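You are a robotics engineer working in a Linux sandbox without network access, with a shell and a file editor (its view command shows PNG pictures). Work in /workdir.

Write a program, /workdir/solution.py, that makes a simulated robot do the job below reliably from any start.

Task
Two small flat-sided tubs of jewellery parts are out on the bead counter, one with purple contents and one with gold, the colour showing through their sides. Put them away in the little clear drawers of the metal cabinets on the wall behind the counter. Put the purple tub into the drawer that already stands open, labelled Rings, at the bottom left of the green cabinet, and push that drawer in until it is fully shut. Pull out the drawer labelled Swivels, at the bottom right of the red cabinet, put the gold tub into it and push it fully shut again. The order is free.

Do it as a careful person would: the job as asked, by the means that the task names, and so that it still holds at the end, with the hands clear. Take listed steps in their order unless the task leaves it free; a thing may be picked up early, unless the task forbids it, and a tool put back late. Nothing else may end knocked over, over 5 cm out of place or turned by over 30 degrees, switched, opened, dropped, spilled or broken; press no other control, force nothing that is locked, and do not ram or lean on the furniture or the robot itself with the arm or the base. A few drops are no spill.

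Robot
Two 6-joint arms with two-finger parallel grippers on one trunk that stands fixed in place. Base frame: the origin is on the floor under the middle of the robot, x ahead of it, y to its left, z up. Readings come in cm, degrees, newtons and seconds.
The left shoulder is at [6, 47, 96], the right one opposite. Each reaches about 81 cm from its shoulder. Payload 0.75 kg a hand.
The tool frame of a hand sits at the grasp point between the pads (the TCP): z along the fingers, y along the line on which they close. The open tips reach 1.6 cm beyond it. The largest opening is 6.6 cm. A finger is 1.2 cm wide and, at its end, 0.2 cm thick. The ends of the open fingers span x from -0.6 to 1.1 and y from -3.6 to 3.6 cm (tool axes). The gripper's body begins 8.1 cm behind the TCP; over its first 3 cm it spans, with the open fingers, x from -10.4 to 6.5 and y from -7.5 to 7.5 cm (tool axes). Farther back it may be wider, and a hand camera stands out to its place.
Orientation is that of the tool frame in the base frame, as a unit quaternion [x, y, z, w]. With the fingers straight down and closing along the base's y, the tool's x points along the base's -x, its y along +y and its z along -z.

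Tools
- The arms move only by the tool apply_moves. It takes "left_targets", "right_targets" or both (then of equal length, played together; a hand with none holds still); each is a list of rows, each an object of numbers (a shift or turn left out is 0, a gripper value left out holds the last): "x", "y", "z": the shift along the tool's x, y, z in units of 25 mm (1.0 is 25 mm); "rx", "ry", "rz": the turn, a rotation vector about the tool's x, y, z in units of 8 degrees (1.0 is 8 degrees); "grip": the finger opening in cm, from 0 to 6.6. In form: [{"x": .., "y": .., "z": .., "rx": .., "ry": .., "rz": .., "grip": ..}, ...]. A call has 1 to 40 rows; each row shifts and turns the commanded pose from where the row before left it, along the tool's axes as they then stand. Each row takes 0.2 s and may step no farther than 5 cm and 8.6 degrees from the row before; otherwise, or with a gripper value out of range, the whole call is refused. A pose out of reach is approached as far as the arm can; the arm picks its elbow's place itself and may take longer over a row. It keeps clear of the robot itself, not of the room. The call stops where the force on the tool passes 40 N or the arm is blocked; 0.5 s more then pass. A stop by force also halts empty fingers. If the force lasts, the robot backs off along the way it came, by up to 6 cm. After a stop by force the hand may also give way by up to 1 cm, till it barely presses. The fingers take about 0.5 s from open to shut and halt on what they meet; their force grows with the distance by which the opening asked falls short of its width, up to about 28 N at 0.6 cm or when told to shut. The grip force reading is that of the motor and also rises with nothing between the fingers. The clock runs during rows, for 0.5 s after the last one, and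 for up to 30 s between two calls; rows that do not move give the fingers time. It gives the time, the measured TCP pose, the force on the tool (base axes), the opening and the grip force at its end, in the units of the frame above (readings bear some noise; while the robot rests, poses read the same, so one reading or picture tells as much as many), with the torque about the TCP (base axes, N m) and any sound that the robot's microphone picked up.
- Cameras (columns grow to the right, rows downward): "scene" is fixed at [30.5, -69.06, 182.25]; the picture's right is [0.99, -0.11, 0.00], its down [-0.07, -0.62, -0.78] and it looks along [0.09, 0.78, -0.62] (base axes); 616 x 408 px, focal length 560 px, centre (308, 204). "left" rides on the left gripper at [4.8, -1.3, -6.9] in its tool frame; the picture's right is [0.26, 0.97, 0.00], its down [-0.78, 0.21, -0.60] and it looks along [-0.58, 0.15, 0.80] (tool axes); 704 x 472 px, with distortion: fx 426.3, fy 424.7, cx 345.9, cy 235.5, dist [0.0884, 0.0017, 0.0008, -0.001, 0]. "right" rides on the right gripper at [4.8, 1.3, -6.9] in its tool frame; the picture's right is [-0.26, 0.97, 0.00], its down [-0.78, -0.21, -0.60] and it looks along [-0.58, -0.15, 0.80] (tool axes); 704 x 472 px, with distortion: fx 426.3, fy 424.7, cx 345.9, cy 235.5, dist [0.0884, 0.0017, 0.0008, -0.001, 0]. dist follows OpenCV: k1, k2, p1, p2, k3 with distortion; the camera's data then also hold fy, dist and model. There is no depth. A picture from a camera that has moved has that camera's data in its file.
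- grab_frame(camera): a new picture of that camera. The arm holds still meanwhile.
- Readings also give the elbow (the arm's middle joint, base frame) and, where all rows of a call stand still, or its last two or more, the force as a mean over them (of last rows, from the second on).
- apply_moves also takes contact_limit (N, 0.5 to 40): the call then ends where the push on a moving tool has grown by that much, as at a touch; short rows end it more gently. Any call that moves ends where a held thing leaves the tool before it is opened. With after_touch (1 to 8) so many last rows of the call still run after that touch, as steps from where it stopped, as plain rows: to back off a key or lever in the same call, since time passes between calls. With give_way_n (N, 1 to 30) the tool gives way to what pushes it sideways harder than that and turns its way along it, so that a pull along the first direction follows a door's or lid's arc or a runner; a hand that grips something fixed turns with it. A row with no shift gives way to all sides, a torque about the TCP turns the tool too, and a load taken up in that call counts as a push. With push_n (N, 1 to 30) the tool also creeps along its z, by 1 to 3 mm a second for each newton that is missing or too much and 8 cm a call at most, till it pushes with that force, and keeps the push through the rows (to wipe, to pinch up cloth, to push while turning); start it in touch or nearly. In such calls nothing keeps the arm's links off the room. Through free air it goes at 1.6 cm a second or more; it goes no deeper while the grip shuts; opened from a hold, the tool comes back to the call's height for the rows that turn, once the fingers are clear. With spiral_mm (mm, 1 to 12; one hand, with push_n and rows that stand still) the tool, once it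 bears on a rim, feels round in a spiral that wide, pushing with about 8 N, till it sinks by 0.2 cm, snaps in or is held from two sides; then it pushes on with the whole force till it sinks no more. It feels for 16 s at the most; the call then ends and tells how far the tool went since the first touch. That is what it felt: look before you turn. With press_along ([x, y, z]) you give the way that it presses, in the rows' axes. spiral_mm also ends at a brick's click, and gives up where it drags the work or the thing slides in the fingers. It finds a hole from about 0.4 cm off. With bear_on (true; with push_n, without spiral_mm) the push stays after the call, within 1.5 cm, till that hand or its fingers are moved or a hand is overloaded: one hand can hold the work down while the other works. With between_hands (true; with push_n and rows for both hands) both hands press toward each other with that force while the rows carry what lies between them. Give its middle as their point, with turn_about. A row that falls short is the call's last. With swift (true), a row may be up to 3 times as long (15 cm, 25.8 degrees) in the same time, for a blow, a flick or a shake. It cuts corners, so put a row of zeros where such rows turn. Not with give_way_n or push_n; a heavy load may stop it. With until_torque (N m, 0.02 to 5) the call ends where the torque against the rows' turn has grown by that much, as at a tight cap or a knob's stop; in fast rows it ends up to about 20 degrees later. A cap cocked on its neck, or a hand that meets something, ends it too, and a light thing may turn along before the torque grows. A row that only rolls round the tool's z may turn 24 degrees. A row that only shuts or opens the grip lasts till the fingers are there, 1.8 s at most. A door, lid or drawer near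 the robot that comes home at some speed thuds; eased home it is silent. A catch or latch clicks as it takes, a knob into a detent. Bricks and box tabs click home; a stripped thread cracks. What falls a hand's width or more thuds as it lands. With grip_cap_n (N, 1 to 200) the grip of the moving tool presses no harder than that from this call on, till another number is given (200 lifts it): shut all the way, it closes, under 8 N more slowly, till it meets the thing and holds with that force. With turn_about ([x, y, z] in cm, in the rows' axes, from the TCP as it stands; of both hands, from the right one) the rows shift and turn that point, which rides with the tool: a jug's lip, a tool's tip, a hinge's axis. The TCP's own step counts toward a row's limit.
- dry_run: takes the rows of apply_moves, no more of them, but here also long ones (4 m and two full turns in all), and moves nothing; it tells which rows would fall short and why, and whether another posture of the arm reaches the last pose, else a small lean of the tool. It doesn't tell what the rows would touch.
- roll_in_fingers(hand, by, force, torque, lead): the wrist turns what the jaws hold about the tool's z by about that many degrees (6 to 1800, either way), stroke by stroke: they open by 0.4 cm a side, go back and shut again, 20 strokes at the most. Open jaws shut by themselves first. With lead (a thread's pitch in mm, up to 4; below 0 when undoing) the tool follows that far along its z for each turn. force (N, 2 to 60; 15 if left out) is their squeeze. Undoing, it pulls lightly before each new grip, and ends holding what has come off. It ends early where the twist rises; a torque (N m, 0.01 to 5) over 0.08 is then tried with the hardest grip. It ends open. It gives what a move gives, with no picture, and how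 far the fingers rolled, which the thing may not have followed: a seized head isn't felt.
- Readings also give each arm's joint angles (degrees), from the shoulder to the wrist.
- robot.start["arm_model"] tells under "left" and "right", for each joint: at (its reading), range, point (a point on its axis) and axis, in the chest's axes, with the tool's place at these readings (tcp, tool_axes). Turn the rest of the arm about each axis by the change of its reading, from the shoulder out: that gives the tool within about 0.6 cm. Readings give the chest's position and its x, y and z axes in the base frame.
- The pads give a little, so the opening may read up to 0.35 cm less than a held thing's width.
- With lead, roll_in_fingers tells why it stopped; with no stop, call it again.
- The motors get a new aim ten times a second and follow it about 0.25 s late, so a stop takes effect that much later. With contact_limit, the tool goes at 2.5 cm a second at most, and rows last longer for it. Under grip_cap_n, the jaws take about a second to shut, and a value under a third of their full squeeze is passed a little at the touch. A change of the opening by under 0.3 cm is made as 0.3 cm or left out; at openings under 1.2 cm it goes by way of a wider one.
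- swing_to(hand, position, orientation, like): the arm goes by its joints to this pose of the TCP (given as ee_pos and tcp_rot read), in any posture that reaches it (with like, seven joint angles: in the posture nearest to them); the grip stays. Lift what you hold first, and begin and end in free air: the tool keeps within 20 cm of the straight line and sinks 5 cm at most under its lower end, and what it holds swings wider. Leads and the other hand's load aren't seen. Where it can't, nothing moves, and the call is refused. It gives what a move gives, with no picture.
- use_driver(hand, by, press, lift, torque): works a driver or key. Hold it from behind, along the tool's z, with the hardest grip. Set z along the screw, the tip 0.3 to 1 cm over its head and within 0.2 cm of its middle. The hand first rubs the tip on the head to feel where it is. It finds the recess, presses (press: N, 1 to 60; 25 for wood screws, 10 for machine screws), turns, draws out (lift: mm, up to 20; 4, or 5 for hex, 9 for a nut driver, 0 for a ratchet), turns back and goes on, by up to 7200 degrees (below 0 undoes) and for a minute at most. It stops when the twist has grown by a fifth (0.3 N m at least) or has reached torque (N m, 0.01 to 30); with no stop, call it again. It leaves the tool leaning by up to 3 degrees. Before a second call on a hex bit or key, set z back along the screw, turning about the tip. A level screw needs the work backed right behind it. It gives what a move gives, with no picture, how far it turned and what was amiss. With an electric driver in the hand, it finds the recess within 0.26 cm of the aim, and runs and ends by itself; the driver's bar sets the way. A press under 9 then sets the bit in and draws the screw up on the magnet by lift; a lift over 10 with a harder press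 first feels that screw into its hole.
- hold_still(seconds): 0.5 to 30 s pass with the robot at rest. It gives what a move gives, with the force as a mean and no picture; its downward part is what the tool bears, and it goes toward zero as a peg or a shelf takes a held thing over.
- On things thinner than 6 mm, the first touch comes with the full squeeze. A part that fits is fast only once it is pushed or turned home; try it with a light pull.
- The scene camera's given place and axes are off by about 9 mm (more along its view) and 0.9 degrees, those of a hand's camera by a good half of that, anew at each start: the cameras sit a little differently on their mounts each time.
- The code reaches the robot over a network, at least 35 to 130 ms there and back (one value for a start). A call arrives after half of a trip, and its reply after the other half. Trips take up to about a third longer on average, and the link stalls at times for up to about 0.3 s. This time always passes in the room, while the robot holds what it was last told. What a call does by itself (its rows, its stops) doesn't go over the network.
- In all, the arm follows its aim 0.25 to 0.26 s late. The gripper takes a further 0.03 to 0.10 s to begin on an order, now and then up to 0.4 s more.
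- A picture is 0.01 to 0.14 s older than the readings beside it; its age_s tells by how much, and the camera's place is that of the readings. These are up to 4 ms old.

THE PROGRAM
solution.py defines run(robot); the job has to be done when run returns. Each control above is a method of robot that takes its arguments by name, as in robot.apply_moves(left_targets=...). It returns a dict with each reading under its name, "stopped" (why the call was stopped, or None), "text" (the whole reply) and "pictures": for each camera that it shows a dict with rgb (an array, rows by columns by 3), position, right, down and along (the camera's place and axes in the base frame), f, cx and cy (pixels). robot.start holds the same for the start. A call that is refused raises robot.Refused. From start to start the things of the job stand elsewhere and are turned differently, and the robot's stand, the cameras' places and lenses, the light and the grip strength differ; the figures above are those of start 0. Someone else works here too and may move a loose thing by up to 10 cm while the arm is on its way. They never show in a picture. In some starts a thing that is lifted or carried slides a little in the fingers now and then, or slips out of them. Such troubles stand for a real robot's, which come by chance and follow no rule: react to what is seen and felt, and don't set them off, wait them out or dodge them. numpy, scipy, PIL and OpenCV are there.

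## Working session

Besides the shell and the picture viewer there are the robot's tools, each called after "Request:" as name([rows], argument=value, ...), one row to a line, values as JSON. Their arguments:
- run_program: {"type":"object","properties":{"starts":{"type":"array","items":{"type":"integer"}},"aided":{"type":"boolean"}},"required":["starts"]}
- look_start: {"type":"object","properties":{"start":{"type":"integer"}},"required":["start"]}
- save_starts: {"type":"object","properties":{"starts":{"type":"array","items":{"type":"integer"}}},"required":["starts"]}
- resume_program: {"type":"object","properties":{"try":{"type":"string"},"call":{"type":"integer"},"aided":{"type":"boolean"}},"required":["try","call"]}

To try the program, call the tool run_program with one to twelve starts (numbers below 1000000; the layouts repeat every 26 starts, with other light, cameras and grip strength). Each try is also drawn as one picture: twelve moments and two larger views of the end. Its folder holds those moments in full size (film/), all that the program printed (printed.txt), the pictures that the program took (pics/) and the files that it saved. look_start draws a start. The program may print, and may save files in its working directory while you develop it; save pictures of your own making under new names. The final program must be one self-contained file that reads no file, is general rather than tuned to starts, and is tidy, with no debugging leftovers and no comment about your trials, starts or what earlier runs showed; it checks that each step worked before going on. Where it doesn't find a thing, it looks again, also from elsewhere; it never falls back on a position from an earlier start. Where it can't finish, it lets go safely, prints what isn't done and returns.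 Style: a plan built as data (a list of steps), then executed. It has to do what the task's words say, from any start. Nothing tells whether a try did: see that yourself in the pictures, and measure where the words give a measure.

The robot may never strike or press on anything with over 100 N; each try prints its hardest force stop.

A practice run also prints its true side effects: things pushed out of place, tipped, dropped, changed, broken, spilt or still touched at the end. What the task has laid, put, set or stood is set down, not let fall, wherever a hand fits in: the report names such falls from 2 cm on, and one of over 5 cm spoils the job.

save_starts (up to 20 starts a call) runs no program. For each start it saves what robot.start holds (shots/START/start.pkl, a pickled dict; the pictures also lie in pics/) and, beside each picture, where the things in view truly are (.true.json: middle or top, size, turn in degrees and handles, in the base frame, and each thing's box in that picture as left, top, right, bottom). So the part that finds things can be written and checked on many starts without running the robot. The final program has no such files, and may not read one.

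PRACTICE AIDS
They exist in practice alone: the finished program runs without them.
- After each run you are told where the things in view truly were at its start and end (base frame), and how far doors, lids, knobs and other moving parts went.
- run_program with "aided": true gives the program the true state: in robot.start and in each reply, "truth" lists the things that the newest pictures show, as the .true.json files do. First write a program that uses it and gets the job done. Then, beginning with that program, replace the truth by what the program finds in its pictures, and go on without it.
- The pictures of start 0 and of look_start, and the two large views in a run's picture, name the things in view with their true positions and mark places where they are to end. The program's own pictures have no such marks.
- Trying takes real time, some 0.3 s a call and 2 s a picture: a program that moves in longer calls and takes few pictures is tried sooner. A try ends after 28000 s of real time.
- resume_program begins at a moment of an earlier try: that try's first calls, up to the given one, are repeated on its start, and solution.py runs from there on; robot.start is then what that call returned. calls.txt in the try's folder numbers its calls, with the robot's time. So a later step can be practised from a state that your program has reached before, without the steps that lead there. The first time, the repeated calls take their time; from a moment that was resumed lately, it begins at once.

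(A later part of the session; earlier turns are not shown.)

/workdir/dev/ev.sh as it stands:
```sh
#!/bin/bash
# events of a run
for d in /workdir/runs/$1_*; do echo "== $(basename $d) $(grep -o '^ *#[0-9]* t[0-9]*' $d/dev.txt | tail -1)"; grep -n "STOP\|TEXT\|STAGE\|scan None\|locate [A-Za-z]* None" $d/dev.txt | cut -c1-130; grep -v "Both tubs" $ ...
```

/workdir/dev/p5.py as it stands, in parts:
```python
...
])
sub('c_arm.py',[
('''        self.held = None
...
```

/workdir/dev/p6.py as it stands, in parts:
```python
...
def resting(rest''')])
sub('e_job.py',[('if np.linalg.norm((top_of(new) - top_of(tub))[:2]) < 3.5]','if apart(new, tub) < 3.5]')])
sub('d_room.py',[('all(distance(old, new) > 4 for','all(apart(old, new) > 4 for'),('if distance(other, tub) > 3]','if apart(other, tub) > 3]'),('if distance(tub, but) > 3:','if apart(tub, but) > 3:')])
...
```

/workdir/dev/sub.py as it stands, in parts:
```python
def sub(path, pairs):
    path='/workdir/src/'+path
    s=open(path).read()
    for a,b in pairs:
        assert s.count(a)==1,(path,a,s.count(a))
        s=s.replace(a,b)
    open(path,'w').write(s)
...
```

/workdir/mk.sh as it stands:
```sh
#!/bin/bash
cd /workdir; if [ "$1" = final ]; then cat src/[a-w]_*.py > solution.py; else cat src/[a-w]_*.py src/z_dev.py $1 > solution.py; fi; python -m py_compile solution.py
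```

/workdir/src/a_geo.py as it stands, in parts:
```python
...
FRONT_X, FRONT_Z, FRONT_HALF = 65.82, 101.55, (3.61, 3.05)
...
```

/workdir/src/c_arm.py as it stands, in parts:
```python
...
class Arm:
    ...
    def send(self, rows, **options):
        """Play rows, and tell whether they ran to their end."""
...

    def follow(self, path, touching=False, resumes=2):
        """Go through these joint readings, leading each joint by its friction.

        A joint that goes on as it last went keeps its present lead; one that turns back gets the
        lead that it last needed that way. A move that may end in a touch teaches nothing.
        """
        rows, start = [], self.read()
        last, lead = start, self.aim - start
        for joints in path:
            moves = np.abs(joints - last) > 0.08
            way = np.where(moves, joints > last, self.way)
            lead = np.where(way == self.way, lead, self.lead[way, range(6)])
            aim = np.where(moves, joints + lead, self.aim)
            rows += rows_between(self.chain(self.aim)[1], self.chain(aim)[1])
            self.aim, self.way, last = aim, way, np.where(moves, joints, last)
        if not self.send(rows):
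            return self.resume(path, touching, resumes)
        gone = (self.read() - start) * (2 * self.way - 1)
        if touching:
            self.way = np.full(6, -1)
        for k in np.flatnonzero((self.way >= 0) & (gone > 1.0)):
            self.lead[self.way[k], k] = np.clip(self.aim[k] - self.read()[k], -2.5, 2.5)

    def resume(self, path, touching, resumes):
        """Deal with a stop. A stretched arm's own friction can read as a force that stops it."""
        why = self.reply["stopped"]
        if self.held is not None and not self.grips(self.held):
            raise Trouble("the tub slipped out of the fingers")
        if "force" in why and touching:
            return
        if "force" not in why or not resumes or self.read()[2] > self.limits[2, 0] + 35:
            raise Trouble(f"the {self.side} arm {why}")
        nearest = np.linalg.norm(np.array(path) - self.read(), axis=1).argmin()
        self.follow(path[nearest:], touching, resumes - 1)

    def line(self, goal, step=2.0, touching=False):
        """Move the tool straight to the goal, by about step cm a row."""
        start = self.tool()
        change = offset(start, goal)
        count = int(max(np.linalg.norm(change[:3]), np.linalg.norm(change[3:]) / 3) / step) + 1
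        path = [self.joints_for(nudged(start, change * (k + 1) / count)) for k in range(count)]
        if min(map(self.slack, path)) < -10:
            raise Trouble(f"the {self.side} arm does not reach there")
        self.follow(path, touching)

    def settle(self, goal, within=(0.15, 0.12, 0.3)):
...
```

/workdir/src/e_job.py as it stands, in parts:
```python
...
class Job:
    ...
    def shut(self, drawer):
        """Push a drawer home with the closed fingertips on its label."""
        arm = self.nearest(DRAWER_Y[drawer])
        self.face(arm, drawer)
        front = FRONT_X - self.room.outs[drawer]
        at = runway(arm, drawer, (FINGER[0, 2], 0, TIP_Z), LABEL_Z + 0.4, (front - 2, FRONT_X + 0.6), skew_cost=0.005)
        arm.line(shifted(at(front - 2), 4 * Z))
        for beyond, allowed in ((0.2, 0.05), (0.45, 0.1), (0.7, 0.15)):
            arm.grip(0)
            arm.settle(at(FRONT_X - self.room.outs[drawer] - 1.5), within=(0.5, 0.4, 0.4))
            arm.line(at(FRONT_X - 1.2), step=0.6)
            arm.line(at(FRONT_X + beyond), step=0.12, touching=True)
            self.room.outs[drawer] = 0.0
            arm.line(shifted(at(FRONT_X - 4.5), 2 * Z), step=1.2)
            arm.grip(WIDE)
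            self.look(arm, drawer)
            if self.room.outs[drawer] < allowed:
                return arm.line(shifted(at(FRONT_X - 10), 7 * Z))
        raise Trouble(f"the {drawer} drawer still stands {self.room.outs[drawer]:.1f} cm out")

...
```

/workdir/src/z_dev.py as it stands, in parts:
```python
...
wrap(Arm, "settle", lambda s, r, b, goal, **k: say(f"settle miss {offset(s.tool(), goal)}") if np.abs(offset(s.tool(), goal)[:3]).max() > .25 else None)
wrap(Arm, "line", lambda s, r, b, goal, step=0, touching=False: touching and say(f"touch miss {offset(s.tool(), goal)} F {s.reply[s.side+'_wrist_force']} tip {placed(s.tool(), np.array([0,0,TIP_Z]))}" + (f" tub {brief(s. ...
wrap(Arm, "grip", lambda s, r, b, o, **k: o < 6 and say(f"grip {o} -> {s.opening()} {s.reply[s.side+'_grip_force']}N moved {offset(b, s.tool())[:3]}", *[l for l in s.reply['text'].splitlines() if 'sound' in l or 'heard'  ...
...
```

```bash
cd /workdir && dev/ev.sh 019; echo; grep -n "TRUE swivels tub" runs/019_start29/dev.txt | tail -3; echo; cut -c1-170 runs/019_start23/dev.txt | sed -n 1,150p
```

```text
== 019_start15   #25 t194
38:  TEXT heard: thud
== 019_start23   #40 t339
19:   STOP stopped in row 5 (left hand): the held thing left the tool; the commanded pose is now the measured one [-1.4, 1.0, -0.7
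40:   STOP stopped in row 5 (left hand): the held thing left the tool; the commanded pose is now the measured one [-7.5, 10.2, -3.
Trying to put the purple tub into the Rings drawer: the tub slipped out of the fingers.
Trying to put the purple tub into the Rings drawer: the tub slipped out of the fingers.
== 019_start25   #31 t244
46:  STOP stopped in row 12 (right hand): the force on the tool passed its limit at 40 N (the readings are from after the stop); t
47:  TEXT heard: thud
97:  STOP stopped in row 13 (left hand): the force on the tool passed its limit at 40 N (the readings are from after the stop); th
== 019_start27   #28 t221
92:  STOP stopped in row 15 (right hand): the force on the tool passed its limit at 40 N (the readings are from after the stop); t
== 019_start29   #25 t185
83:  STOP stopped in row 13 (right hand): the force on the tool passed its limit at 40 N (the readings are from after the stop); t
== 019_start30   #25 t211
37:  STOP stopped in row 15 (right hand): the force on the tool passed its limit at 40 N (the readings are from after the stop); t
== 019_start31   #27 t214
74:  #24 t182 locate Swivels None n115 0.44 corr [0. 0. 0. 0. 0. 0.]
== 019_start32   #25 t194
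38:  TEXT heard: thud
== 019_start34   #25 t199
== 019_start35   #29 t218
13:  choose left style (30, 0.0) h-2 cost 0.02 STAGE upright[30.   -4.   88.65] h0 s0
55:  STOP stopped in row 14 (left hand): the force on the tool passed its limit at 40 N (the readings are from after the stop); th
== 019_start36   #26 t200
== 019_start37   #25 t199
83:  STOP stopped in row 12 (right hand): the force on the tool passed its limit at 40 N (the readings are from after the stop); t

70:     TRUE swivels tub [ 58.5  14.  105.8] yaw -87.0 tilt 55
77:      TRUE swivels tub [ 60.7  14.  100.3] yaw -88.0 tilt 0
86:     TRUE swivels tub [ 71.8  14.  100.3] yaw -88.0 tilt 0

 > survey
     TRUE rings tub [38.8 -2.8 87.4] yaw -8.0 tilt 0
     TRUE rings drawer 11.5
     TRUE swivels drawer 0.0
     TRUE swivels tub [38.4  5.9 87.4] yaw -93.0 tilt 0
 > stow purple Rings
  > find purple
   #0 scene tubs [38.69 -2.59 88.86] h81 s0 upright None [38.35  6.   88.69] h-3 s0 upright None
   #1 t30 locate Rings 11.47 n471 0.68 corr [ 0.56  1.01 -0.12 -1.15  0.29  1.9 ]
   #2 left tubs [38.48  5.39 89.06] h-3 s0 upright None [38.91 -3.22 89.  ] h82 s0 upright purple
  > pull Rings
   #3 t40 locate Rings 11.47 n515 0.71 corr [ 0.02  0.04 -0.   -0.01 -0.06  0.02]
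  choose left style (10, 1.0) h-98 cost 2.91 
  #4 left tubs [39.03 -3.48 88.6 ] h82 s0 upright None [38.6   5.14 88.56] h-3 s0 upright gold
  choose left style (10, 1.0) h-98 cost 2.70 
  > take purple
   #5 lid n85 0.99 change [-0.05  0.19 -0.03 -0.06 -0.1   0.25] at [38.99 -3.29 88.57] h82 s0
   grip 0 -> 4.58 33.3N moved [-0.06  0.09  0.02]
   STOP stopped in row 5 (left hand): the held thing left the tool; the commanded pose is now the measured one [-1.4, 1.0, -0.7] [0.1, -0.2, -0.7]
   !  the tub slipped out of the fingers
  !  the tub slipped out of the fingers
 > recover
 > stow purple Rings
  > lies_in left Rings
      TRUE rings tub [38.  -3.1 87.4] yaw -15.0 tilt 0
   #6 t84 locate Rings 11.47 n522 0.71 corr [-0.    0.03  0.    0.06 -0.06  0.04]
   #6 lid n42 0.49 change [ 2.14  1.59  0.16  0.19 -0.37  0.37] at [ 62.49   1.59 101.61] h0 s0
  > find purple
   #7 scene tubs [38.35  6.02 88.72] h-3 s0 upright None
   #8 left tubs [38.58  5.51 89.06] h-3 s0 upright None [38.24 -3.46 88.97] h75 s0 upright purple
  > pull Rings
   #9 t96 locate Rings 11.48 n560 0.71 corr [ 0.   -0.06 -0.02 -0.06  0.03 -0.15]
  choose left style (10, 1.0) h-105 cost 2.91 
  #10 left tubs [38.58  5.15 88.56] h-3 s0 upright gold [38.24 -3.82 88.61] h75 s0 upright None
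  choose left style (10, 1.0) h-105 cost 2.70 
  > take purple
   settle miss [-0.06  0.04 -0.3   0.15  0.6   0.98]
   #11 lid n86 1.00 change [-0.06  0.16 -0.03 -0.09 -0.16  0.17] at [38.18 -3.66 88.59] h76 s0
   grip 0 -> 4.59 33.0N moved [-0.    0.09 -0.01]
   STOP stopped in row 5 (left hand): the held thing left the tool; the commanded pose is now the measured one [-7.5, 10.2, -3.0] [-0.2, 0.1, 0.3]
   !  the tub slipped out of the fingers
  !  the tub slipped out of the fingers
 > recover
 > stow purple Rings
  > lies_in left Rings
      TRUE rings tub [38.  -3.2 87.4] yaw -12.0 tilt 0
   #12 t136 locate Rings 11.47 n473 0.70 corr [-0.02  0.07 -0.01  0.03  0.05  0.09]
   #12 lid n41 0.48 change [ 2.04  1.66  0.18  0.35 -0.38  0.38] at [ 62.39   1.66 101.63] h0 s1
  > find purple
   #13 scene tubs [38.35  6.02 88.72] h-3 s0 upright None
   #14 left tubs [38.54  5.51 89.03] h-3 s0 upright None [38.18 -3.53 88.99] h78 s0 upright purple
  > pull Rings
   #15 t149 locate Rings 11.47 n543 0.71 corr [ 0.01  0.01  0.03 -0.03 -0.07 -0.02]
  choose left style (10, 1.0) h-102 cost 2.92 
  #16 left tubs [38.5   5.24 88.56] h-3 s0 upright gold [38.15 -3.83 88.58] h79 s0 upright None
  choose left style (10, 1.0) h-101 cost 2.70 
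  > take purple
   settle miss [ 0.2  -0.01  0.41 -0.34 -0.14 -0.34]
   #17 lid n86 1.00 change [-0.03  0.18 -0.02 -0.02 -0.22  0.25] at [38.12 -3.65 88.57] h79 s0
   grip 0 -> 4.58 32.8N moved [ 0.01  0.05 -0.19]
      TRUE rings tub [36.8 -1.1 99. ] yaw -11.0 tilt 0
   #18 held n79 0.92 change [-0.13  0.06  0.04  0.98 -0.43  0.1 ] op 4.58
     TRUE rings tub [ 50.2  -0.2 110.6] yaw 90.0 tilt 57
  #19 t190 locate Rings 11.47 n368 0.72 corr [-0.02 -0.01 -0.04  0.06  0.05 -0.06]
  settle miss [-0.2   0.01 -0.41  0.29  0.64  0.15]
     TRUE rings tub [ 58.6  -0.9 109.1] yaw 83.0 tilt 64
  #20 held n78 0.90 change [-0.22 -0.01  0.16 -0.64  3.24 -0.11] op 4.58
  #20 t193 locate Rings 11.44 n255 0.67 corr [-0.04 -0.08 -0.1  -0.16  0.15 -0.17]
     TRUE rings tub [ 58.4  -0.1 105.3] yaw 81.0 tilt 56
  #21 held n84 0.94 change [-0.12  0.01  0.1   0.04  0.76 -0.06] op 4.58
  #21 t196 locate Rings 11.51 n230 0.62 corr [-0.04  0.02 -0.03  0.11  0.02 -0.02]
  touch miss [-0.13 -0.09 -0.17  0.13 -0.14 -0.26] F [19.6, -24.2, 6.0] tip [ 60.09  -0.3  103.88] tub [ 57.99   0.02 103.02] h173 s49 low 98.76
  grip 5.2 -> 5.15 0.1N moved [-0.1  -0.21  0.02]
  > lies_in left Rings
      TRUE rings tub [ 60.   -0.5 100.3] yaw 81.0 tilt 0
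   #22 t205 locate Rings 11.48 n548 0.72 corr [ 0.05  0.11  0.13 -0.1  -0.14  0.16]
   #22 lid n83 0.97 change [-0.28 -0.51 -0.11 -0.22 -1.43 -8.44] at [ 60.06  -0.51 101.34] h-8 s1
 > shut Rings
  #23 t208 locate Rings 11.47 n521 0.71 corr [ 0.02 -0.02 -0.   -0.01 -0.   -0.  ]
  grip 0 -> 0.0 23.5N moved [-0.05 -0.01 -0.05]
  touch miss [ 0.23  0.    0.14 -0.04 -0.53 -0.33] F [-29.3, 24.3, -0.9] tip [ 65.43   0.06 101.9 ]
     TRUE rings tub [ 71.4  -0.5 100.3] yaw 81.0 tilt 0
     TRUE rings drawer -0.0
  #24 t225 locate Rings -0.0 n252 0.68 corr [-0.01 -0.12 -0.08  0.11  0.02 -0.32]
 > pull Swivels
  #25 t231 locate Swivels 0.0 n498 0.75 corr [ 0.13  0.16  0.02 -0.17 -0.35  0.31]
  grip 4.8 -> 4.8 0.1N moved [-0.02  0.19 -0.06]
  #26 t236 locate Swivels 0.01 n139 0.67 corr [-0.02 -0.17  0.    0.02  0.05 -0.2 ]
  #27 t240 locate None 0.0 n71 0.66 corr [ 0.02 -0.04 -0.01 -0.06  0.08 -0.02]
  grip 0 -> 2.98 13.1N moved [ 0.17 -0.04  0.08]
  touch miss [-0.15  0.06 -0.27 -0.12  0.15 -0.04] F [12.2, -11.3, -0.6] tip [53.53 13.94 99.72]
  grip 4.8 -> 4.76 0.0N moved [-0.01 -0.   -0.  ]
     TRUE swivels drawer 11.26
  #28 t254 locate Swivels 11.24 n478 0.71 corr [-0.02  0.1   0.09  0.14 -0.04  0.21]
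 > stow gold Swivels
  > find gold
   #29 scene tubs
   #30 left tubs [38.6   5.83 88.94] h-3 s0 upright None
  > pull Swivels
   #31 t271 locate Swivels 11.25 n511 0.70 corr [ 0.02 -0.02 -0.01 -0.06 -0.01  0.01]
  choose left style (5, 1.0) h177 cost 2.50 
  #32 left tubs [38.47  5.8  88.51] h-3 s0 upright None
  choose left style (5, 1.0) h177 cost 1.79 
  > take gold
   #33 lid n86 1.00 change [-0.1   0.06  0.   -0.28 -0.57 -0.07] at [38.37  5.86 88.51] h-3 s1
   grip 0 -> 4.58 32.8N moved [-0.09 -0.05 -0.12]
      TRUE swivels tub [38.8  6.2 99.3] yaw -93.0 tilt 1
   #34 held n86 0.99 change [-0.07 -0.08  0.11  0.17 -1.92 -0.04] op 4.58
     TRUE swivels tub [ 50.7  14.  110.6] yaw 90.0 tilt 67
  #35 t302 locate Swivels 11.25 n398 0.72 corr [-0.01 -0.02 -0.04  0.13 -0.02 -0.1 ]
  settle miss [ 0.22 -0.05 -0.49  0.57  0.01  0.1 ]
     TRUE swivels tub [ 58.7  13.9 108.8] yaw 90.0 tilt 48
  #36 held n84 0.94 change [-0.18  0.03  0.45 -0.49  5.4  -0.23] op 4.58
  #36 t305 locate Swivels 11.22 n288 0.59 corr [-0.15 -0.06  0.03 -0.2   0.12 -0.17]
  settle miss [-0.01  0.01  0.31 -0.21 -0.14 -0.18]
     TRUE swivels tub [ 58.6  14.  105. ] yaw 90.0 tilt 48
  #37 held n80 0.90 change [-0.02 -0.    0.04 -0.14 -0.43  0.01] op 4.58
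  #37 t309 locate Swivels 11.21 n167 0.55 corr [-0.03  0.01  0.    0.07  0.02  0.05]
  settle miss [-0.12 -0.02 -0.44  0.32  0.32 -0.21]
  touch miss [-0.25 -0.17  0.01 -0.05  0.72 -0.26] F [2.6, -1.1, 9.6] tip [ 59.93  14.18 103.73] tub [ 58.07  14.13 102.71] h-179 s46 low 98.58
  grip 5.2 -> 5.17 0.1N moved [-0.06 -0.08  0.06]
  > lies_in left Swivels
      TRUE swivels drawer 11.01
      TRUE swivels tub [ 58.6  14.2 100.3] yaw 89.0 tilt 0
   #38 t319 locate Swivels 11.0 n506 0.71 corr [ 0.13  0.01  0.02  0.02 -0.13  0.03]
   #38 lid n80 0.93 change [-2.05  0.14 -0.16  0.17 -1.23 -0.78] at [ 58.77  14.14 101.29] h-1 s1
 > shut Swivels
  #39 t322 locate Swivels 11.0 n471 0.69 corr [ 0.02 -0.02 -0.04 -0.05  0.07 -0.03]
  grip 0 -> 0.0 23.4N moved [ 0.05  0.03 -0.15]
  touch miss [ 0.19  0.16  0.22 -0.23 -0.21 -0.16] F [-23.5, 15.0, -3.5] tip [ 65.34  13.85 101.9 ]
     TRUE swivels drawer -0.0
     TRUE swivels tub [ 69.6  14.2 100.3] yaw 89.0 tilt 0
  #40 t339 locate Swivels 0.0 n172 0.68 corr [-0.04  0.01 -0.    0.11  0.09  0.  ]
 > rest
```

```bash
cd /workdir && for s in 15 25 32; do grep -n -B6 -A5 "heard" runs/019_start$s/dev.txt | cut -c1-200; echo; done; cat runs/019_start15/calls.txt | sed -n 30,48p | cut -c1-200
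```

```text
32-   #8 t75 locate Rings 11.48 n475 0.71 corr [ 0.12 -0.01  0.1  -0.01  0.02 -0.2 ]
33-   #8 lid n86 1.00 change [-1.35 -0.01 -0.17  0.17 -1.34  4.67] at [ 58.99  -0.01 101.28] h5 s1
34- > shut Rings
35-  #9 t79 locate Rings 11.48 n519 0.72 corr [-0.01  0.01 -0.01  0.02  0.02 -0.05]
36-  grip 0 -> 0.0 25.9N moved [-0.   -0.02 -0.33]
37-  settle miss [-0.01 -0.02 -0.39 -0.14  0.28 -0.09]
38:  TEXT heard: thud
39-  touch miss [ 0.12  0.05  0.16  0.25 -0.47 -0.16] F [-26.0, 20.1, -4.2] tip [ 65.41  -0.05 101.95]
40-     TRUE rings tub [ 70.3   0.  100.3] yaw 95.0 tilt 0
41-     TRUE rings drawer -0.0
42-  #10 t96 locate Rings -0.0 n171 0.72 corr [-0.06 -0.09 -0.09 -0.04  0.14 -0.16]
43- > pull Swivels

41-   #11 t86 locate Rings 11.47 n448 0.71 corr [ 0.01 -0.02  0.05 -0.26 -0.16 -0.03]
42-   #11 lid n86 1.00 change [-0.68  0.16 -0.26 -0.18 -1.37  9.65] at [ 59.67   0.16 101.19] h10 s1
43- > shut Rings
44-  #12 t90 locate Rings 11.47 n445 0.70 corr [ 0.02  0.01 -0.    0.05  0.03 -0.09]
45-  grip 0 -> 0.0 26.0N moved [-0.05  0.01  0.  ]
46-  STOP stopped in row 12 (right hand): the force on the tool passed its limit at 40 N (the readings are from after the stop); the commanded pose is now the m [0.0, -0.5, 0.2] [8.1, 8.2, 2.1]
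47:  TEXT heard: thud
48-  touch miss [ 0.41 -0.23  0.1  -0.33 -0.02  0.49] F [8.1, 8.2, 2.1] tip [ 65.28   0.11 101.96]
49-     TRUE rings tub [ 70.9   0.1 100.3] yaw -80.0 tilt 0
50-     TRUE rings drawer -0.0
51-  #13 t110 locate Rings -0.01 n200 0.68 corr [ 0.02  0.    0.05  0.09 -0.05  0.06]
52- > pull Swivels

32-      TRUE rings tub [ 59.4   0.1 100.3] yaw -89.0 tilt 0
33-   #8 t72 locate Rings 11.46 n421 0.70 corr [ 0.22  0.    0.1   0.03  0.02 -0.43]
34-   #8 lid n86 1.00 change [-0.72  0.12 -0.22 -0.52 -1.6   1.26] at [ 59.63   0.12 101.23] h1 s2
35- > shut Rings
36-  #9 t75 locate Rings 11.46 n410 0.69 corr [-0.   -0.02  0.02 -0.12 -0.04 -0.  ]
37-  grip 0 -> 0.0 24.4N moved [ 0.04 -0.02 -0.27]
38:  TEXT heard: thud
39-  touch miss [ 0.16  0.19  0.23  0.49 -0.4   0.3 ] F [-18.6, -7.2, -1.4] tip [ 65.37  -0.2  101.88]
40-     TRUE rings tub [ 70.9   0.1 100.3] yaw -89.0 tilt 0
41-     TRUE rings drawer -0.0
42-  #10 t92 locate Rings 0.0 n134 0.71 corr [-0.08  0.02 -0.06 -0.07  0.09  0.03]
43- > pull Swivels

30 78.7 s apply_moves
31 78.8 s grab_frame
32 82.5 s apply_moves
33 83.7 s apply_moves
34 85.2 s apply_moves
35 89.8 s apply_moves
36 92.9 s apply_moves
37 94.5 s apply_moves
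38 95.6 s apply_moves
39 95.7 s grab_frame
40 99.5 s apply_moves
41 101.4 s apply_moves
42 101.5 s grab_frame
43 105.2 s apply_moves
44 107.2 s apply_moves
45 107.2 s grab_frame
46 110.7 s apply_moves
47 110.7 s grab_frame
48 112.2 s apply_moves
```

```bash
cd /workdir && grep -h -A1 "STOP stopped.*force" runs/019_*/dev.txt | grep -v "^--" | cut -c1-40,130-260; grep -h "touch miss.*tip \[ *65" runs/019_*/dev.txt | cut -c1-150
```

```text
  STOP stopped in row 12 (right hand): t commanded pose is now the m [0.0, -0.5, 0.2] [8.1, 8.2, 2.1]
  TEXT heard: thud
  STOP stopped in row 13 (left hand): thcommanded pose is now the me [8.3, -10.3, 4.4] [1.4, 0.5, 1.6]
  touch miss [ 0.28  0.12  0.03  0.11 -0
  STOP stopped in row 15 (right hand): t commanded pose is now the m [0.7, 0.3, -0.1] [-5.7, -6.9, -3.0]
  touch miss [ 0.21 -0.14  0.29 -0.24 -0
  STOP stopped in row 13 (right hand): t commanded pose is now the m [-0.5, 0.0, 0.1] [2.9, 4.2, 1.1]
  touch miss [ 0.35 -0.15  0.23 -0.13 -0
  STOP stopped in row 15 (right hand): t commanded pose is now the m [-0.4, -0.3, 0.4] [4.5, 6.0, 2.7]
  touch miss [ 0.28 -0.13  0.32 -0.16 -0
  STOP stopped in row 14 (left hand): thcommanded pose is now the me [-2.8, 3.3, -0.6] [-0.6, 0.8, -0.9]
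  touch miss [ 0.55  0.5  -0.06 -0.03 -0
  STOP stopped in row 12 (right hand): t commanded pose is now the m [0.7, -0.5, -0.1] [-2.6, -2.7, -1.2]
  touch miss [ 0.32 -0.15  0.08 -0.17 -0
  touch miss [ 0.12  0.05  0.16  0.25 -0.47 -0.16] F [-26.0, 20.1, -4.2] tip [ 65.41  -0.05 101.95]
  touch miss [ 0.16  0.15  0.16  0.06 -0.44  0.25] F [-21.4, 8.4, 0.6] tip [ 65.37  13.85 101.95]
  touch miss [ 0.23  0.    0.14 -0.04 -0.53 -0.33] F [-29.3, 24.3, -0.9] tip [ 65.43   0.06 101.9 ]
  touch miss [ 0.19  0.16  0.22 -0.23 -0.21 -0.16] F [-23.5, 15.0, -3.5] tip [ 65.34  13.85 101.9 ]
  touch miss [ 0.41 -0.23  0.1  -0.33 -0.02  0.49] F [8.1, 8.2, 2.1] tip [ 65.28   0.11 101.96]
  touch miss [ 0.28  0.12  0.03  0.11 -0.35 -0.56] F [8.3, -10.3, 4.4] tip [ 65.29  13.9  102.06]
  touch miss [ 0.16  0.05  0.02  0.16 -0.29  0.31] F [-23.3, -11.8, -4.2] tip [ 65.37  -0.06 102.1 ]
  touch miss [ 0.21 -0.14  0.29 -0.24 -0.86  0.1 ] F [-5.7, -6.9, -3.0] tip [ 65.4   14.14 101.77]
  touch miss [ 0.24 -0.13  0.02 -0.44 -0.33 -0.11] F [-30.6, -15.2, -2.9] tip [ 65.29   0.14 102.1 ]
  touch miss [ 0.35 -0.15  0.23 -0.13 -0.6   0.3 ] F [2.9, 4.2, 1.1] tip [ 65.31  14.15 101.81]
  touch miss [ 0.28 -0.13  0.32 -0.16 -0.73  0.24] F [4.5, 6.0, 2.7] tip [ 65.4    0.02 101.72]
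  touch miss [ 0.21  0.14  0.12  0.04 -0.13 -0.05] F [-24.5, 15.5, 0.2] tip [ 65.36  13.86 101.98]
  touch miss [ 0.15  0.03  0.16  0.06 -0.7  -0.22] F [-24.1, 17.8, -3.7] tip [ 65.37  -0.02 101.94]
  touch miss [ 0.18  0.13  0.05  0.02 -0.33  0.11] F [-23.5, 10.7, -2.2] tip [ 65.35  13.86 102.07]
  touch miss [ 0.16  0.19  0.23  0.49 -0.4   0.3 ] F [-18.6, -7.2, -1.4] tip [ 65.37  -0.2  101.88]
  touch miss [ 0.15  0.01 -0.03 -0.04 -0.39  0.56] F [-23.4, -14.5, -0.6] tip [ 65.38  13.98 102.15]
  touch miss [ 0.19 -0.05  0.07  0.09 -0.43 -0.16] F [-33.2, 17.9, -2.4] tip [ 65.34   0.06 102.04]
  touch miss [ 0.2   0.18 -0.01  0.16 -0.22  0.22] F [-22.4, 8.0, -3.0] tip [ 65.33  13.82 102.13]
  touch miss [ 0.09 -0.04  0.41 -0.12 -0.71 -0.53] F [-27.9, 26.8, 0.6] tip [ 65.53  -0.01 101.65]
  touch miss [ 0.55  0.5  -0.06 -0.03 -0.31  0.33] F [-2.8, 3.3, -0.6] tip [ 65.32  -0.57 102.13]
  touch miss [ 0.2   0.04  0.03 -0.08 -0.2  -0.2 ] F [-23.7, 16.8, -3.6] tip [ 65.33  13.97 102.09]
  touch miss [ 0.15  0.13  0.26 -0.3  -1.   -0.43] F [-18.2, 11.0, 3.6] tip [ 65.49  -0.13 101.78]
  touch miss [ 0.16 -0.01  0.02 -0.15 -0.38 -0.1 ] F [-25.0, 16.3, -2.6] tip [ 65.37  14.01 102.1 ]
  touch miss [ 0.27 -0.02  0.18  0.1  -0.03 -0.13] F [-22.8, -12.6, -3.0] tip [ 65.27   0.03 101.94]
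  touch miss [ 0.32 -0.15  0.08 -0.17 -0.45  0.25] F [-2.6, -2.7, -1.2] tip [ 65.34  14.15 101.96]
```

```bash
cd /workdir && cp -r src src_v3 && cd dev && cat > e1.py <<'EOF'
from sub import *
sub('c_arm.py', [
("    def follow(self, path, touching=False, resumes=2):", "    def follow(self, path, touching=False, resumes=2, **options):"),
("        if not self.send(rows):\n", "        if not self.send(rows, **options):\n"),
("    def line(self, goal, step=2.0, touching=False):", "    def line(self, goal, step=2.0, touching=False, **options):"),
("        self.follow(path, touching)\n", "        self.follow(path, touching, **options)\n"),
('        if "force" in why and touching:', '        if touching and "blocked" not in why:'),
])
sub('e_job.py', [
("for beyond, allowed in ((0.2, 0.05), (0.45, 0.1), (0.7, 0.15)):", "for beyond, push, allowed in ((0.3, 10, 0.05), (0.5, 18, 0.1), (0.7, 30, 0.15)):"),
("arm.line(at(FRONT_X + beyond), step=0.12, touching=True)", "arm.line(at(FRONT_X + beyond), step=0.06, touching=True, contact_limit=push)"),
])
sub('z_dev.py', [("step=0, touching=False: touching", "step=0, touching=False, **k: touching")])
EOF
cat sub.py; python e1.py && cd .. && ./mk.sh
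```

```text
def sub(path, pairs):
    path='/workdir/src/'+path
    s=open(path).read()
    for a,b in pairs:
        assert s.count(a)==1,(path,a,s.count(a))
        s=s.replace(a,b)
    open(path,'w').write(s)
def between(path, first, after, new):
    """replace from the text first up to (not including) the text after"""
    path='/workdir/src/'+path
    s=open(path).read()
    assert s.count(first)==1,(first,s.count(first))
    i=s.index(first); j=len(s) if after is None else s.index(after,i+1)
    open(path,'w').write(s[:i]+new+s[j:])
```

Request:
run_program(starts=[38,39,40,41,42,43], aided=true)

```text
start 38: the program ran to its end; ended at 202 s after 103 calls; force stops 0; side effects: none; picture: runs/020_start38/film.png
truly, at the start (base frame, cm): rings tub middle [28.7, -1.2, 87.4], turned -22.0 degrees; rings drawer middle [61.4, -2.8, 100.4], slid to 11.5 (shut 0.0, open 11.5); swivels drawer middle [72.9, 11.2, 100.4], slid to 0.0 (shut 0.0, open 11.5); swivels tub middle [35.3, 15.1, 87.4], turned -130.0 degrees; kettle lid middle [41.1, -33.5, 107.5], turned to -0.0 degrees (shut 0.0, open 82.0); kettle middle [41.0, -36.3, 97.4], turned -90.0 degrees; kettle switch middle [31.3, -38.7, 89.8], turned to 0.0 degrees (shut 0.0, open 14.0); sequin bowl middle [47.1, 53.0, 88.8], turned 0.0 degrees; spare jar cap middle [38.0, 71.0, 94.1], turned -90.0 degrees; kettle base middle [41.0, -33.2, 87.1], turned -90.0 degrees; sequin spoon middle [45.1, 39.0, 86.7], turned 0.0 degrees; portion cup middle [45.1, 29.0, 89.3], turned 0.0 degrees; spare jar middle [38.0, 71.0, 90.2], turned -90.0 degrees; portion cup middle [45.1, 20.0, 89.3], turned 0.0 degrees; chains tub middle [70.1, 35.8, 113.5], turned -92.0 degrees; tubes tub middle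 [70.1, 35.8, 120.1], turned -91.0 degrees
truly, at the end (base frame, cm): rings tub middle [71.3, -2.3, 100.3], turned 95.0 degrees; rings drawer middle [72.9, -2.8, 100.4], slid to -0.0 (shut 0.0, open 11.5); swivels drawer middle [72.9, 11.2, 100.4], slid to -0.0 (shut 0.0, open 11.5); swivels tub middle [70.6, 11.1, 100.3], turned 84.0 degrees; kettle lid middle [41.1, -33.5, 107.5], turned to -0.0 degrees (shut 0.0, open 82.0); kettle middle [41.0, -36.3, 97.4], turned -90.0 degrees; kettle switch middle [31.3, -38.7, 89.8], turned to 0.0 degrees (shut 0.0, open 14.0); kettle base middle [41.0, -33.2, 87.1], turned -90.0 degrees; sequin spoon middle [45.1, 39.0, 86.7], turned 0.0 degrees; tubes tub middle [70.1, 35.8, 120.1], turned -91.0 degrees; portion cup middle [45.1, 29.0, 89.3], turned 0.0 degrees; chains tub middle [70.1, 35.8, 113.5], turned -92.0 degrees; wings tub middle [70.1, -35.6, 126.7], turned -92.0 degrees; apples drawer middle [72.9, -43.8, 120.2], slid to 0.0 (shut 0.0, open 11.5); seals drawer middle [72.9, -43.8, 113.6], slid to 0.0 (shut 0.0, open 11.5); tubes drawer middle [72.9, 35.8, 120.2], slid to -0.0 (shut 0.0, open 11.5)
truly, parts that move: rings drawer slides from 0 (shut) to 115 (open) mm: 115 at the start, -0 to 115 on the way, -0 at the end; swivels drawer slides from 0 (shut) to 115 (open) mm: 0 at the start, 0 to 113.2 on the way, -0 at the end; kettle lid turns from 0 (shut) to 82 (open) degrees: -0 at the start, -0 to -0 on the way, -0 at the end; kettle switch turns from 0 (shut) to 14 (open) degrees: 0 at the start, 0 to 0 on the way, 0 at the end; snow drawer slides from 0 (shut) to 115 (open) mm: -0 at the start, -0 to -0 on the way, -0 at the end; wax drawer slides from 0 (shut) to 115 (open) mm: 0 at the start, 0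 to 0 on the way, 0 at the end; crowns drawer slides from 0 (shut) to 115 (open) mm: 0 at the start, 0 to 0 on the way, 0 at the end; suns drawer slides from 0 (shut) to 115 (open) mm: 0 at the start, 0 to 0 on the way, 0 at the end
Both tubs are put away and both drawers are shut.

start 39: the program ran to its end; ended at 201 s after 106 calls; force stops 0; side effects: none; picture: runs/020_start39/film.png
truly, at the start (base frame, cm): rings tub middle [32.8, -4.5, 87.4], turned 135.0 degrees; rings compartment top [59.6, -2.8, 98.8], turned -90.0 degrees; rings drawer middle [61.4, -2.8, 100.4], slid to 11.5 (shut 0.0, open 11.5); swivels drawer middle [72.9, 11.2, 100.4], slid to 0.0 (shut 0.0, open 11.5); swivels tub middle [40.9, 6.3, 87.4], turned 153.0 degrees; kettle lid middle [41.1, -33.5, 107.5], turned to -0.0 degrees (shut 0.0, open 82.0); kettle middle [41.0, -36.3, 97.4], turned -90.0 degrees; kettle switch middle [31.3, -38.7, 89.8], turned to 0.0 degrees (shut 0.0, open 14.0); sequin bowl middle [45.8, 53.0, 88.8], turned 0.0 degrees; spare jar cap middle [38.0, 71.0, 94.1], turned -90.0 degrees; kettle base middle [41.0, -33.2, 87.1], turned -90.0 degrees; sequin spoon middle [43.8, 39.0, 86.7], turned 0.0 degrees; portion cup middle [43.8, 29.0, 89.3], turned 0.0 degrees; spare jar middle [38.0, 71.0, 90.2], turned -90.0 degrees; portion cup middle [43.8, 20.0, 89.3], turned 0.0 degrees; glass gravel jar cap middle [38.0, 83.0, 94.1], turned -90.0 degrees
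truly, at the end (base frame, cm): rings tub middle [70.4, -2.2, 100.3], turned -89.0 degrees; rings drawer middle [72.9, -2.8, 100.4], slid to -0.0 (shut 0.0, open 11.5); swivels drawer middle [72.9, 11.2, 100.4], slid to -0.0 (shut 0.0, open 11.5); swivels tub middle [70.8, 11.3, 100.3], turned 100.0 degrees; kettle lid middle [41.1, -33.5, 107.5], turned to -0.0 degrees (shut 0.0, open 82.0); kettle middle [41.0, -36.3, 97.4], turned -90.0 degrees; kettle switch middle [31.3, -38.7, 89.8], turned to 0.0 degrees (shut 0.0, open 14.0); sequin bowl middle [45.8, 53.0, 88.8], turned 0.0 degrees; spare jar cap middle [38.0, 71.0, 94.1], turned -90.0 degrees; sequin spoon middle [43.8, 39.0, 86.7], turned 0.0 degrees; kettle base middle [41.0, -33.2, 87.1], turned -90.0 degrees; portion cup middle [43.8, 29.0, 89.3], turned 0.0 degrees; spare jar middle [38.0, 71.0, 90.2], turned -90.0 degrees; cubes drawer middle [72.9, 44.0, 120.2], slid to 0.0 (shut 0.0, open 11.5); moons drawer middle [72.9, 52.2, 120.2], slid to 0.0 (shut 0.0, open 11.5); tacks drawer middle [72.9, 44.0, 126.8], slid to 0.0 (shut 0.0, open 11.5)
truly, parts that move: rings drawer slides from 0 (shut) to 115 (open) mm: 115 at the start, -0 to 115 on the way, -0 at the end; swivels drawer slides from 0 (shut) to 115 (open) mm: 0 at the start, 0 to 115 on the way, -0 at the end; kettle lid turns from 0 (shut) to 82 (open) degrees: -0 at the start, -0 to -0 on the way, -0 at the end; kettle switch turns from 0 (shut) to 14 (open) degrees: 0 at the start, 0 to 0 on the way, 0 at the end; snow drawer slides from 0 (shut) to 115 (open) mm: -0 at the start, -0 to -0 on the way, -0 at the end; wax drawer slides from 0 (shut) to 115 (open) mm: 0 at the start, 0 to 0 on the way, 0 at the end; crowns drawer slides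 from 0 (shut) to 115 (open) mm: 0 at the start, 0 to 0 on the way, 0 at the end; suns drawer slides from 0 (shut) to 115 (open) mm: 0 at the start, 0 to 0 on the way, 0 at the end
Both tubs are put away and both drawers are shut.

start 40: the program ran to its end; ended at 282 s after 151 calls; force stops 0; side effects: none; picture: runs/020_start40/film.png
truly, at the start (base frame, cm): rings tub middle [33.9, -23.5, 87.4], turned 43.0 degrees; rings compartment top [59.6, -22.8, 98.8], turned -90.0 degrees; rings drawer middle [61.4, -22.8, 100.4], slid to 11.5 (shut 0.0, open 11.5); swivels drawer middle [72.9, -8.8, 100.4], slid to 0.0 (shut 0.0, open 11.5); swivels tub middle [40.1, -15.4, 87.4], turned -83.0 degrees; spare jar cap middle [38.0, 51.0, 94.1], turned -90.0 degrees; glass gravel jar cap middle [38.0, 63.0, 94.1], turned -90.0 degrees; spare jar middle [38.0, 51.0, 90.2], turned -90.0 degrees; glass gravel jar middle [38.0, 63.0, 90.2], turned -90.0 degrees; measuring jug middle [51.5, 65.0, 93.2], turned 0.0 degrees; bead jar cap middle [38.0, 75.0, 94.1], turned -90.0 degrees; sequin bowl middle [49.6, 33.0, 88.8], turned 0.0 degrees; kettle lid middle [41.1, -53.5, 107.5], turned to -0.0 degrees (shut 0.0, open 82.0); bead jar middle [38.0, 75.0, 90.2], turned -90.0 degrees; tiles drawer middle [72.9, 46.2, 113.6], slid to -0.0 (shut 0.0, open 11.5); ear wires tub middle [70.1, 46.2, 100.3], turned -93.0 degrees
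truly, at the end (base frame, cm): rings drawer middle [72.9, -22.8, 100.4], slid to -0.0 (shut 0.0, open 11.5); swivels drawer middle [72.9, -8.8, 100.4], slid to -0.0 (shut 0.0, open 11.5); spare jar cap middle [38.0, 51.0, 94.1], turned -90.0 degrees; glass gravel jar cap middle [38.0, 63.0, 94.1], turned -90.0 degrees; spare jar middle [38.0, 51.0, 90.2], turned -90.0 degrees; kettle middle [41.0, -56.3, 97.4], turned -90.0 degrees; glass gravel jar middle [38.0, 63.0, 90.2], turned -90.0 degrees; measuring jug middle [51.5, 65.0, 93.2], turned 0.0 degrees; kettle base middle [41.0, -53.2, 87.1], turned -90.0 degrees; bead jar cap middle [38.0, 75.0, 94.1], turned -90.0 degrees; sequin bowl middle [49.6, 33.0, 88.8], turned 0.0 degrees; noses tub middle [70.1, -39.2, 126.7], turned -90.0 degrees; bead jar middle [38.0, 75.0, 90.2], turned -90.0 degrees; ferrules tub middle [70.1, -39.2, 133.3], turned -89.0 degrees; boats drawer middle [72.9, -39.2, 120.2], slid to 0.0 (shut 0.0, open 11.5); noses drawer middle [72.9, -39.2, 126.8], slid to 0.0 (shut 0.0, open 11.5)
truly, parts that move: rings drawer slides from 0 (shut) to 115 (open) mm: 115 at the start, -0 to 115 on the way, -0 at the end; swivels drawer slides from 0 (shut) to 115 (open) mm: 0 at the start, 0 to 115 on the way, -0 at the end; kettle lid turns from 0 (shut) to 82 (open) degrees: -0 at the start, -0 to -0 on the way, -0 at the end; tiles drawer slides from 0 (shut) to 115 (open) mm: -0 at the start, -0 to -0 on the way, -0 at the end; snow drawer slides from 0 (shut) to 115 (open) mm: -0 at the start, -0 to -0 on the way, -0 at the end; wax drawer slides from 0 (shut) to 115 (open) mm: 0 at the start, 0 to 0 on the way, 0 at the end; crowns drawer slides from 0 (shut) to 115 (open) mm: 0 at the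 start, 0 to 0 on the way, 0 at the end; suns drawer slides from 0 (shut) to 115 (open) mm: 0 at the start, 0 to 0 on the way, 0 at the end
Trying to put the purple tub into the Rings drawer: the tub slipped out of the fingers.
Both tubs are put away and both drawers are shut.

start 41: the program ran to its end; ended at 188 s after 105 calls; force stops 0; side effects: none; picture: runs/020_start41/film.png
truly, at the start (base frame, cm): rings tub middle [30.9, 16.0, 87.4], turned -180.0 degrees; rings drawer middle [61.4, 12.2, 100.4], slid to 11.5 (shut 0.0, open 11.5); swivels drawer middle [72.9, 26.2, 100.4], slid to 0.0 (shut 0.0, open 11.5); swivels tub middle [30.6, 26.3, 87.4], turned 116.0 degrees; kettle lid middle [41.1, -18.5, 107.5], turned to -0.0 degrees (shut 0.0, open 82.0); kettle switch middle [31.3, -23.7, 89.8], turned to 0.0 degrees (shut 0.0, open 14.0); kettle middle [41.0, -21.3, 97.4], turned -90.0 degrees; portion cup middle [36.0, 40.6, 89.3], turned 0.0 degrees; kettle base middle [41.0, -18.2, 87.1], turned -90.0 degrees; bugles tub middle [70.1, 26.2, 120.1], turned -92.0 degrees; numbers tub middle [70.1, 26.2, 126.7], turned -87.0 degrees; portion cup middle [36.0, 49.6, 89.3], turned 0.0 degrees; tabs tub middle [70.1, 26.2, 113.5], turned -89.0 degrees; axles tub middle [70.1, 26.2, 133.3], turned -91.0 degrees
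truly, at the end (base frame, cm): rings tub middle [70.3, 12.1, 100.3], turned 92.0 degrees; rings drawer middle [72.9, 12.2, 100.4], slid to -0.0 (shut 0.0, open 11.5); swivels drawer middle [72.9, 26.2, 100.4], slid to -0.0 (shut 0.0, open 11.5); swivels tub middle [71.4, 26.1, 100.3], turned 89.0 degrees; kettle lid middle [41.1, -18.5, 107.5], turned to -0.0 degrees (shut 0.0, open 82.0); kettle switch middle [31.3, -23.7, 89.8], turned to 0.0 degrees (shut 0.0, open 14.0); kettle middle [41.0, -21.3, 97.4], turned -90.0 degrees; tubes tub middle [70.1, 50.8, 120.1], turned -91.0 degrees; nibs tub middle [70.1, 42.6, 126.7], turned -88.0 degrees; staples tub middle [70.1, 50.8, 126.7], turned -93.0 degrees; cords tub middle [70.1, 42.6, 113.5], turned -94.0 degrees; chains tub middle [70.1, 50.8, 113.5], turned -92.0 degrees; drops tub middle [70.1, 34.4, 120.1], turned -92.0 degrees; knobs tub middle [70.1, 42.6, 133.3], turned -92.0 degrees; hinges tub middle [70.1, 50.8, 133.3], turned -89.0 degrees; loops tub middle [70.1, 34.4, 113.5], turned -91.0 degrees
truly, parts that move: rings drawer slides from 0 (shut) to 115 (open) mm: 115 at the start, -0 to 115 on the way, -0 at the end; swivels drawer slides from 0 (shut) to 115 (open) mm: 0 at the start, 0 to 115 on the way, -0 at the end; kettle lid turns from 0 (shut) to 82 (open) degrees: -0 at the start, -0 to -0 on the way, -0 at the end; kettle switch turns from 0 (shut) to 14 (open) degrees: 0 at the start, 0 to 0 on the way, 0 at the end; snow drawer slides from 0 (shut) to 115 (open) mm: -0 at the start, -0 to -0 on the way, -0 at the end; wax drawer slides from 0 (shut) to 115 (open) mm: 0 at the start, 0 to 0 on the way, 0 at the end; crowns drawer slides from 0 (shut) to 115 (open) mm: 0 at the start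, 0 to 0 on the way, 0 at the end; suns drawer slides from 0 (shut) to 115 (open) mm: 0 at the start, 0 to 0 on the way, 0 at the end
Both tubs are put away and both drawers are shut.

start 42: the program ran to its end; ended at 199 s after 112 calls; force stops 1, the hardest at 40 N; side effects: none; picture: runs/020_start42/film.png
truly, at the start (base frame, cm): rings tub middle [26.7, 6.8, 87.4], turned -48.0 degrees; rings compartment top [59.6, 7.2, 98.8], turned -90.0 degrees; rings drawer middle [61.4, 7.2, 100.4], slid to 11.5 (shut 0.0, open 11.5); swivels drawer middle [72.9, 21.2, 100.4], slid to 0.0 (shut 0.0, open 11.5); swivels tub middle [35.4, 22.9, 87.4], turned 86.0 degrees; kettle lid middle [41.1, -23.5, 107.5], turned to -0.0 degrees (shut 0.0, open 82.0); kettle middle [41.0, -26.3, 97.4], turned -90.0 degrees; portion cup middle [48.2, 30.0, 89.3], turned 0.0 degrees; kettle base middle [41.0, -23.2, 87.1], turned -90.0 degrees; portion cup middle [48.2, 39.0, 89.3], turned 0.0 degrees; drops tub middle [70.1, 29.4, 120.1], turned -92.0 degrees; bugles tub middle [70.1, 21.2, 120.1], turned -92.0 degrees; numbers tub middle [70.1, 21.2, 126.7], turned -87.0 degrees; loops tub middle [70.1, 29.4, 113.5], turned -91.0 degrees; nibs tub middle [70.1, 37.6, 126.7], turned -88.0 degrees; wheels tub middle [70.1, 29.4, 133.3], turned -89.0 degrees
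truly, at the end (base frame, cm): rings tub middle [72.3, 7.0, 100.3], turned -96.0 degrees; rings drawer middle [72.9, 7.2, 100.4], slid to -0.0 (shut 0.0, open 11.5); swivels drawer middle [72.9, 21.2, 100.4], slid to -0.0 (shut 0.0, open 11.5); swivels tub middle [70.6, 21.3, 100.3], turned 82.0 degrees; kettle lid middle [41.1, -23.5, 107.5], turned to -0.0 degrees (shut 0.0, open 82.0); kettle middle [41.0, -26.3, 97.4], turned -90.0 degrees; portion cup middle [48.2, 39.0, 89.3], turned 0.0 degrees; tubes tub middle [70.1, 45.8, 120.1], turned -91.0 degrees; staples tub middle [70.1, 45.8, 126.7], turned -93.0 degrees; sequin spoon middle [48.2, 49.0, 86.7], turned 0.0 degrees; kettle base middle [41.0, -23.2, 87.1], turned -90.0 degrees; nibs tub middle [70.1, 37.6, 126.7], turned -88.0 degrees; portion cup middle [48.2, 30.0, 89.3], turned 0.0 degrees; hinges tub middle [70.1, 45.8, 133.3], turned -89.0 degrees; tubes drawer middle [72.9, 45.8, 120.2], slid to -0.0 (shut 0.0, open 11.5); sequin bowl middle [50.2, 63.0, 88.8], turned 0.0 degrees
truly, parts that move: rings drawer slides from 0 (shut) to 115 (open) mm: 115 at the start, -0 to 115 on the way, -0 at the end; swivels drawer slides from 0 (shut) to 115 (open) mm: 0 at the start, 0 to 115 on the way, -0 at the end; kettle lid turns from 0 (shut) to 82 (open) degrees: -0 at the start, -0 to -0 on the way, -0 at the end; snow drawer slides from 0 (shut) to 115 (open) mm: -0 at the start, -0 to -0 on the way, -0 at the end; wax drawer slides from 0 (shut) to 115 (open) mm: 0 at the start, 0 to 0 on the way, 0 at the end; crowns drawer slides from 0 (shut) to 115 (open) mm: 0 at the start, 0 to 0 on the way, 0 at the end; suns drawer slides from 0 (shut) to 115 (open) mm: 0 at the start, 0 to 0 on the way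, 0 at the end; labels drawer slides from 0 (shut) to 115 (open) mm: 0 at the start, 0 to 0 on the way, 0 at the end
Both tubs are put away and both drawers are shut.

start 43: the program ran to its end; ended at 191 s after 102 calls; force stops 0; side effects: none; picture: runs/020_start43/film.png
truly, at the start (base frame, cm): rings tub middle [30.3, 0.7, 87.4], turned 64.0 degrees; rings drawer middle [61.4, 7.2, 100.4], slid to 11.5 (shut 0.0, open 11.5); swivels drawer middle [72.9, 21.2, 100.4], slid to 0.0 (shut 0.0, open 11.5); swivels tub middle [29.6, 8.9, 87.4], turned -118.0 degrees; kettle lid middle [41.1, -23.5, 107.5], turned to -0.0 degrees (shut 0.0, open 82.0); kettle switch middle [31.3, -28.7, 89.8], turned to 0.0 degrees (shut 0.0, open 14.0); kettle middle [41.0, -26.3, 97.4], turned -90.0 degrees; portion cup middle [47.1, 39.0, 89.3], turned 0.0 degrees; sequin spoon middle [47.1, 49.0, 86.7], turned 0.0 degrees; portion cup middle [47.1, 30.0, 89.3], turned 0.0 degrees; sequin bowl middle [49.1, 63.0, 88.8], turned 0.0 degrees; kettle base middle [41.0, -23.2, 87.1], turned -90.0 degrees; chains tub middle [70.1, 45.8, 113.5], turned -92.0 degrees; tubes tub middle [70.1, 45.8, 120.1], turned -91.0 degrees; lockets tub middle [70.1, 54.0, 113.5], turned -88.0 degrees; spare jar cap middle [38.0, 81.0, 94.1], turned -90.0 degrees
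truly, at the end (base frame, cm): rings tub middle [70.4, 7.2, 100.3], turned 94.0 degrees; rings drawer middle [72.9, 7.2, 100.4], slid to -0.0 (shut 0.0, open 11.5); swivels drawer middle [72.9, 21.2, 100.4], slid to -0.0 (shut 0.0, open 11.5); swivels tub middle [70.6, 21.3, 100.3], turned -94.0 degrees; kettle lid middle [41.1, -23.5, 107.5], turned to -0.0 degrees (shut 0.0, open 82.0); kettle switch middle [31.3, -28.7, 89.8], turned to 0.0 degrees (shut 0.0, open 14.0); kettle middle [41.0, -26.3, 97.4], turned -90.0 degrees; tubes tub middle [70.1, 45.8, 120.1], turned -91.0 degrees; staples tub middle [70.1, 45.8, 126.7], turned -93.0 degrees; chains tub middle [70.1, 45.8, 113.5], turned -92.0 degrees; sequin spoon middle [47.1, 49.0, 86.7], turned 0.0 degrees; tacks tub middle [70.1, 54.0, 126.7], turned -92.0 degrees; lockets tub middle [70.1, 54.0, 113.5], turned -88.0 degrees; kettle base middle [41.0, -23.2, 87.1], turned -90.0 degrees; portion cup middle [47.1, 30.0, 89.3], turned 0.0 degrees; nibs tub middle [70.1, 37.6, 126.7], turned -88.0 degrees
truly, parts that move: rings drawer slides from 0 (shut) to 115 (open) mm: 115 at the start, -0 to 115 on the way, -0 at the end; swivels drawer slides from 0 (shut) to 115 (open) mm: 0 at the start, 0 to 114.7 on the way, -0 at the end; kettle lid turns from 0 (shut) to 82 (open) degrees: -0 at the start, -0 to -0 on the way, -0 at the end; kettle switch turns from 0 (shut) to 14 (open) degrees: 0 at the start, 0 to 0 on the way, 0 at the end; snow drawer slides from 0 (shut) to 115 (open) mm: -0 at the start, -0 to -0 on the way, -0 at the end; wax drawer slides from 0 (shut) to 115 (open) mm: 0 at the start, 0 to 0 on the way, 0 at the end; crowns drawer slides from 0 (shut) to 115 (open) mm: 0 at the start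, 0 to 0 on the way, 0 at the end; suns drawer slides from 0 (shut) to 115 (open) mm: 0 at the start, 0 to 0 on the way, 0 at the end
Both tubs are put away and both drawers are shut.
```

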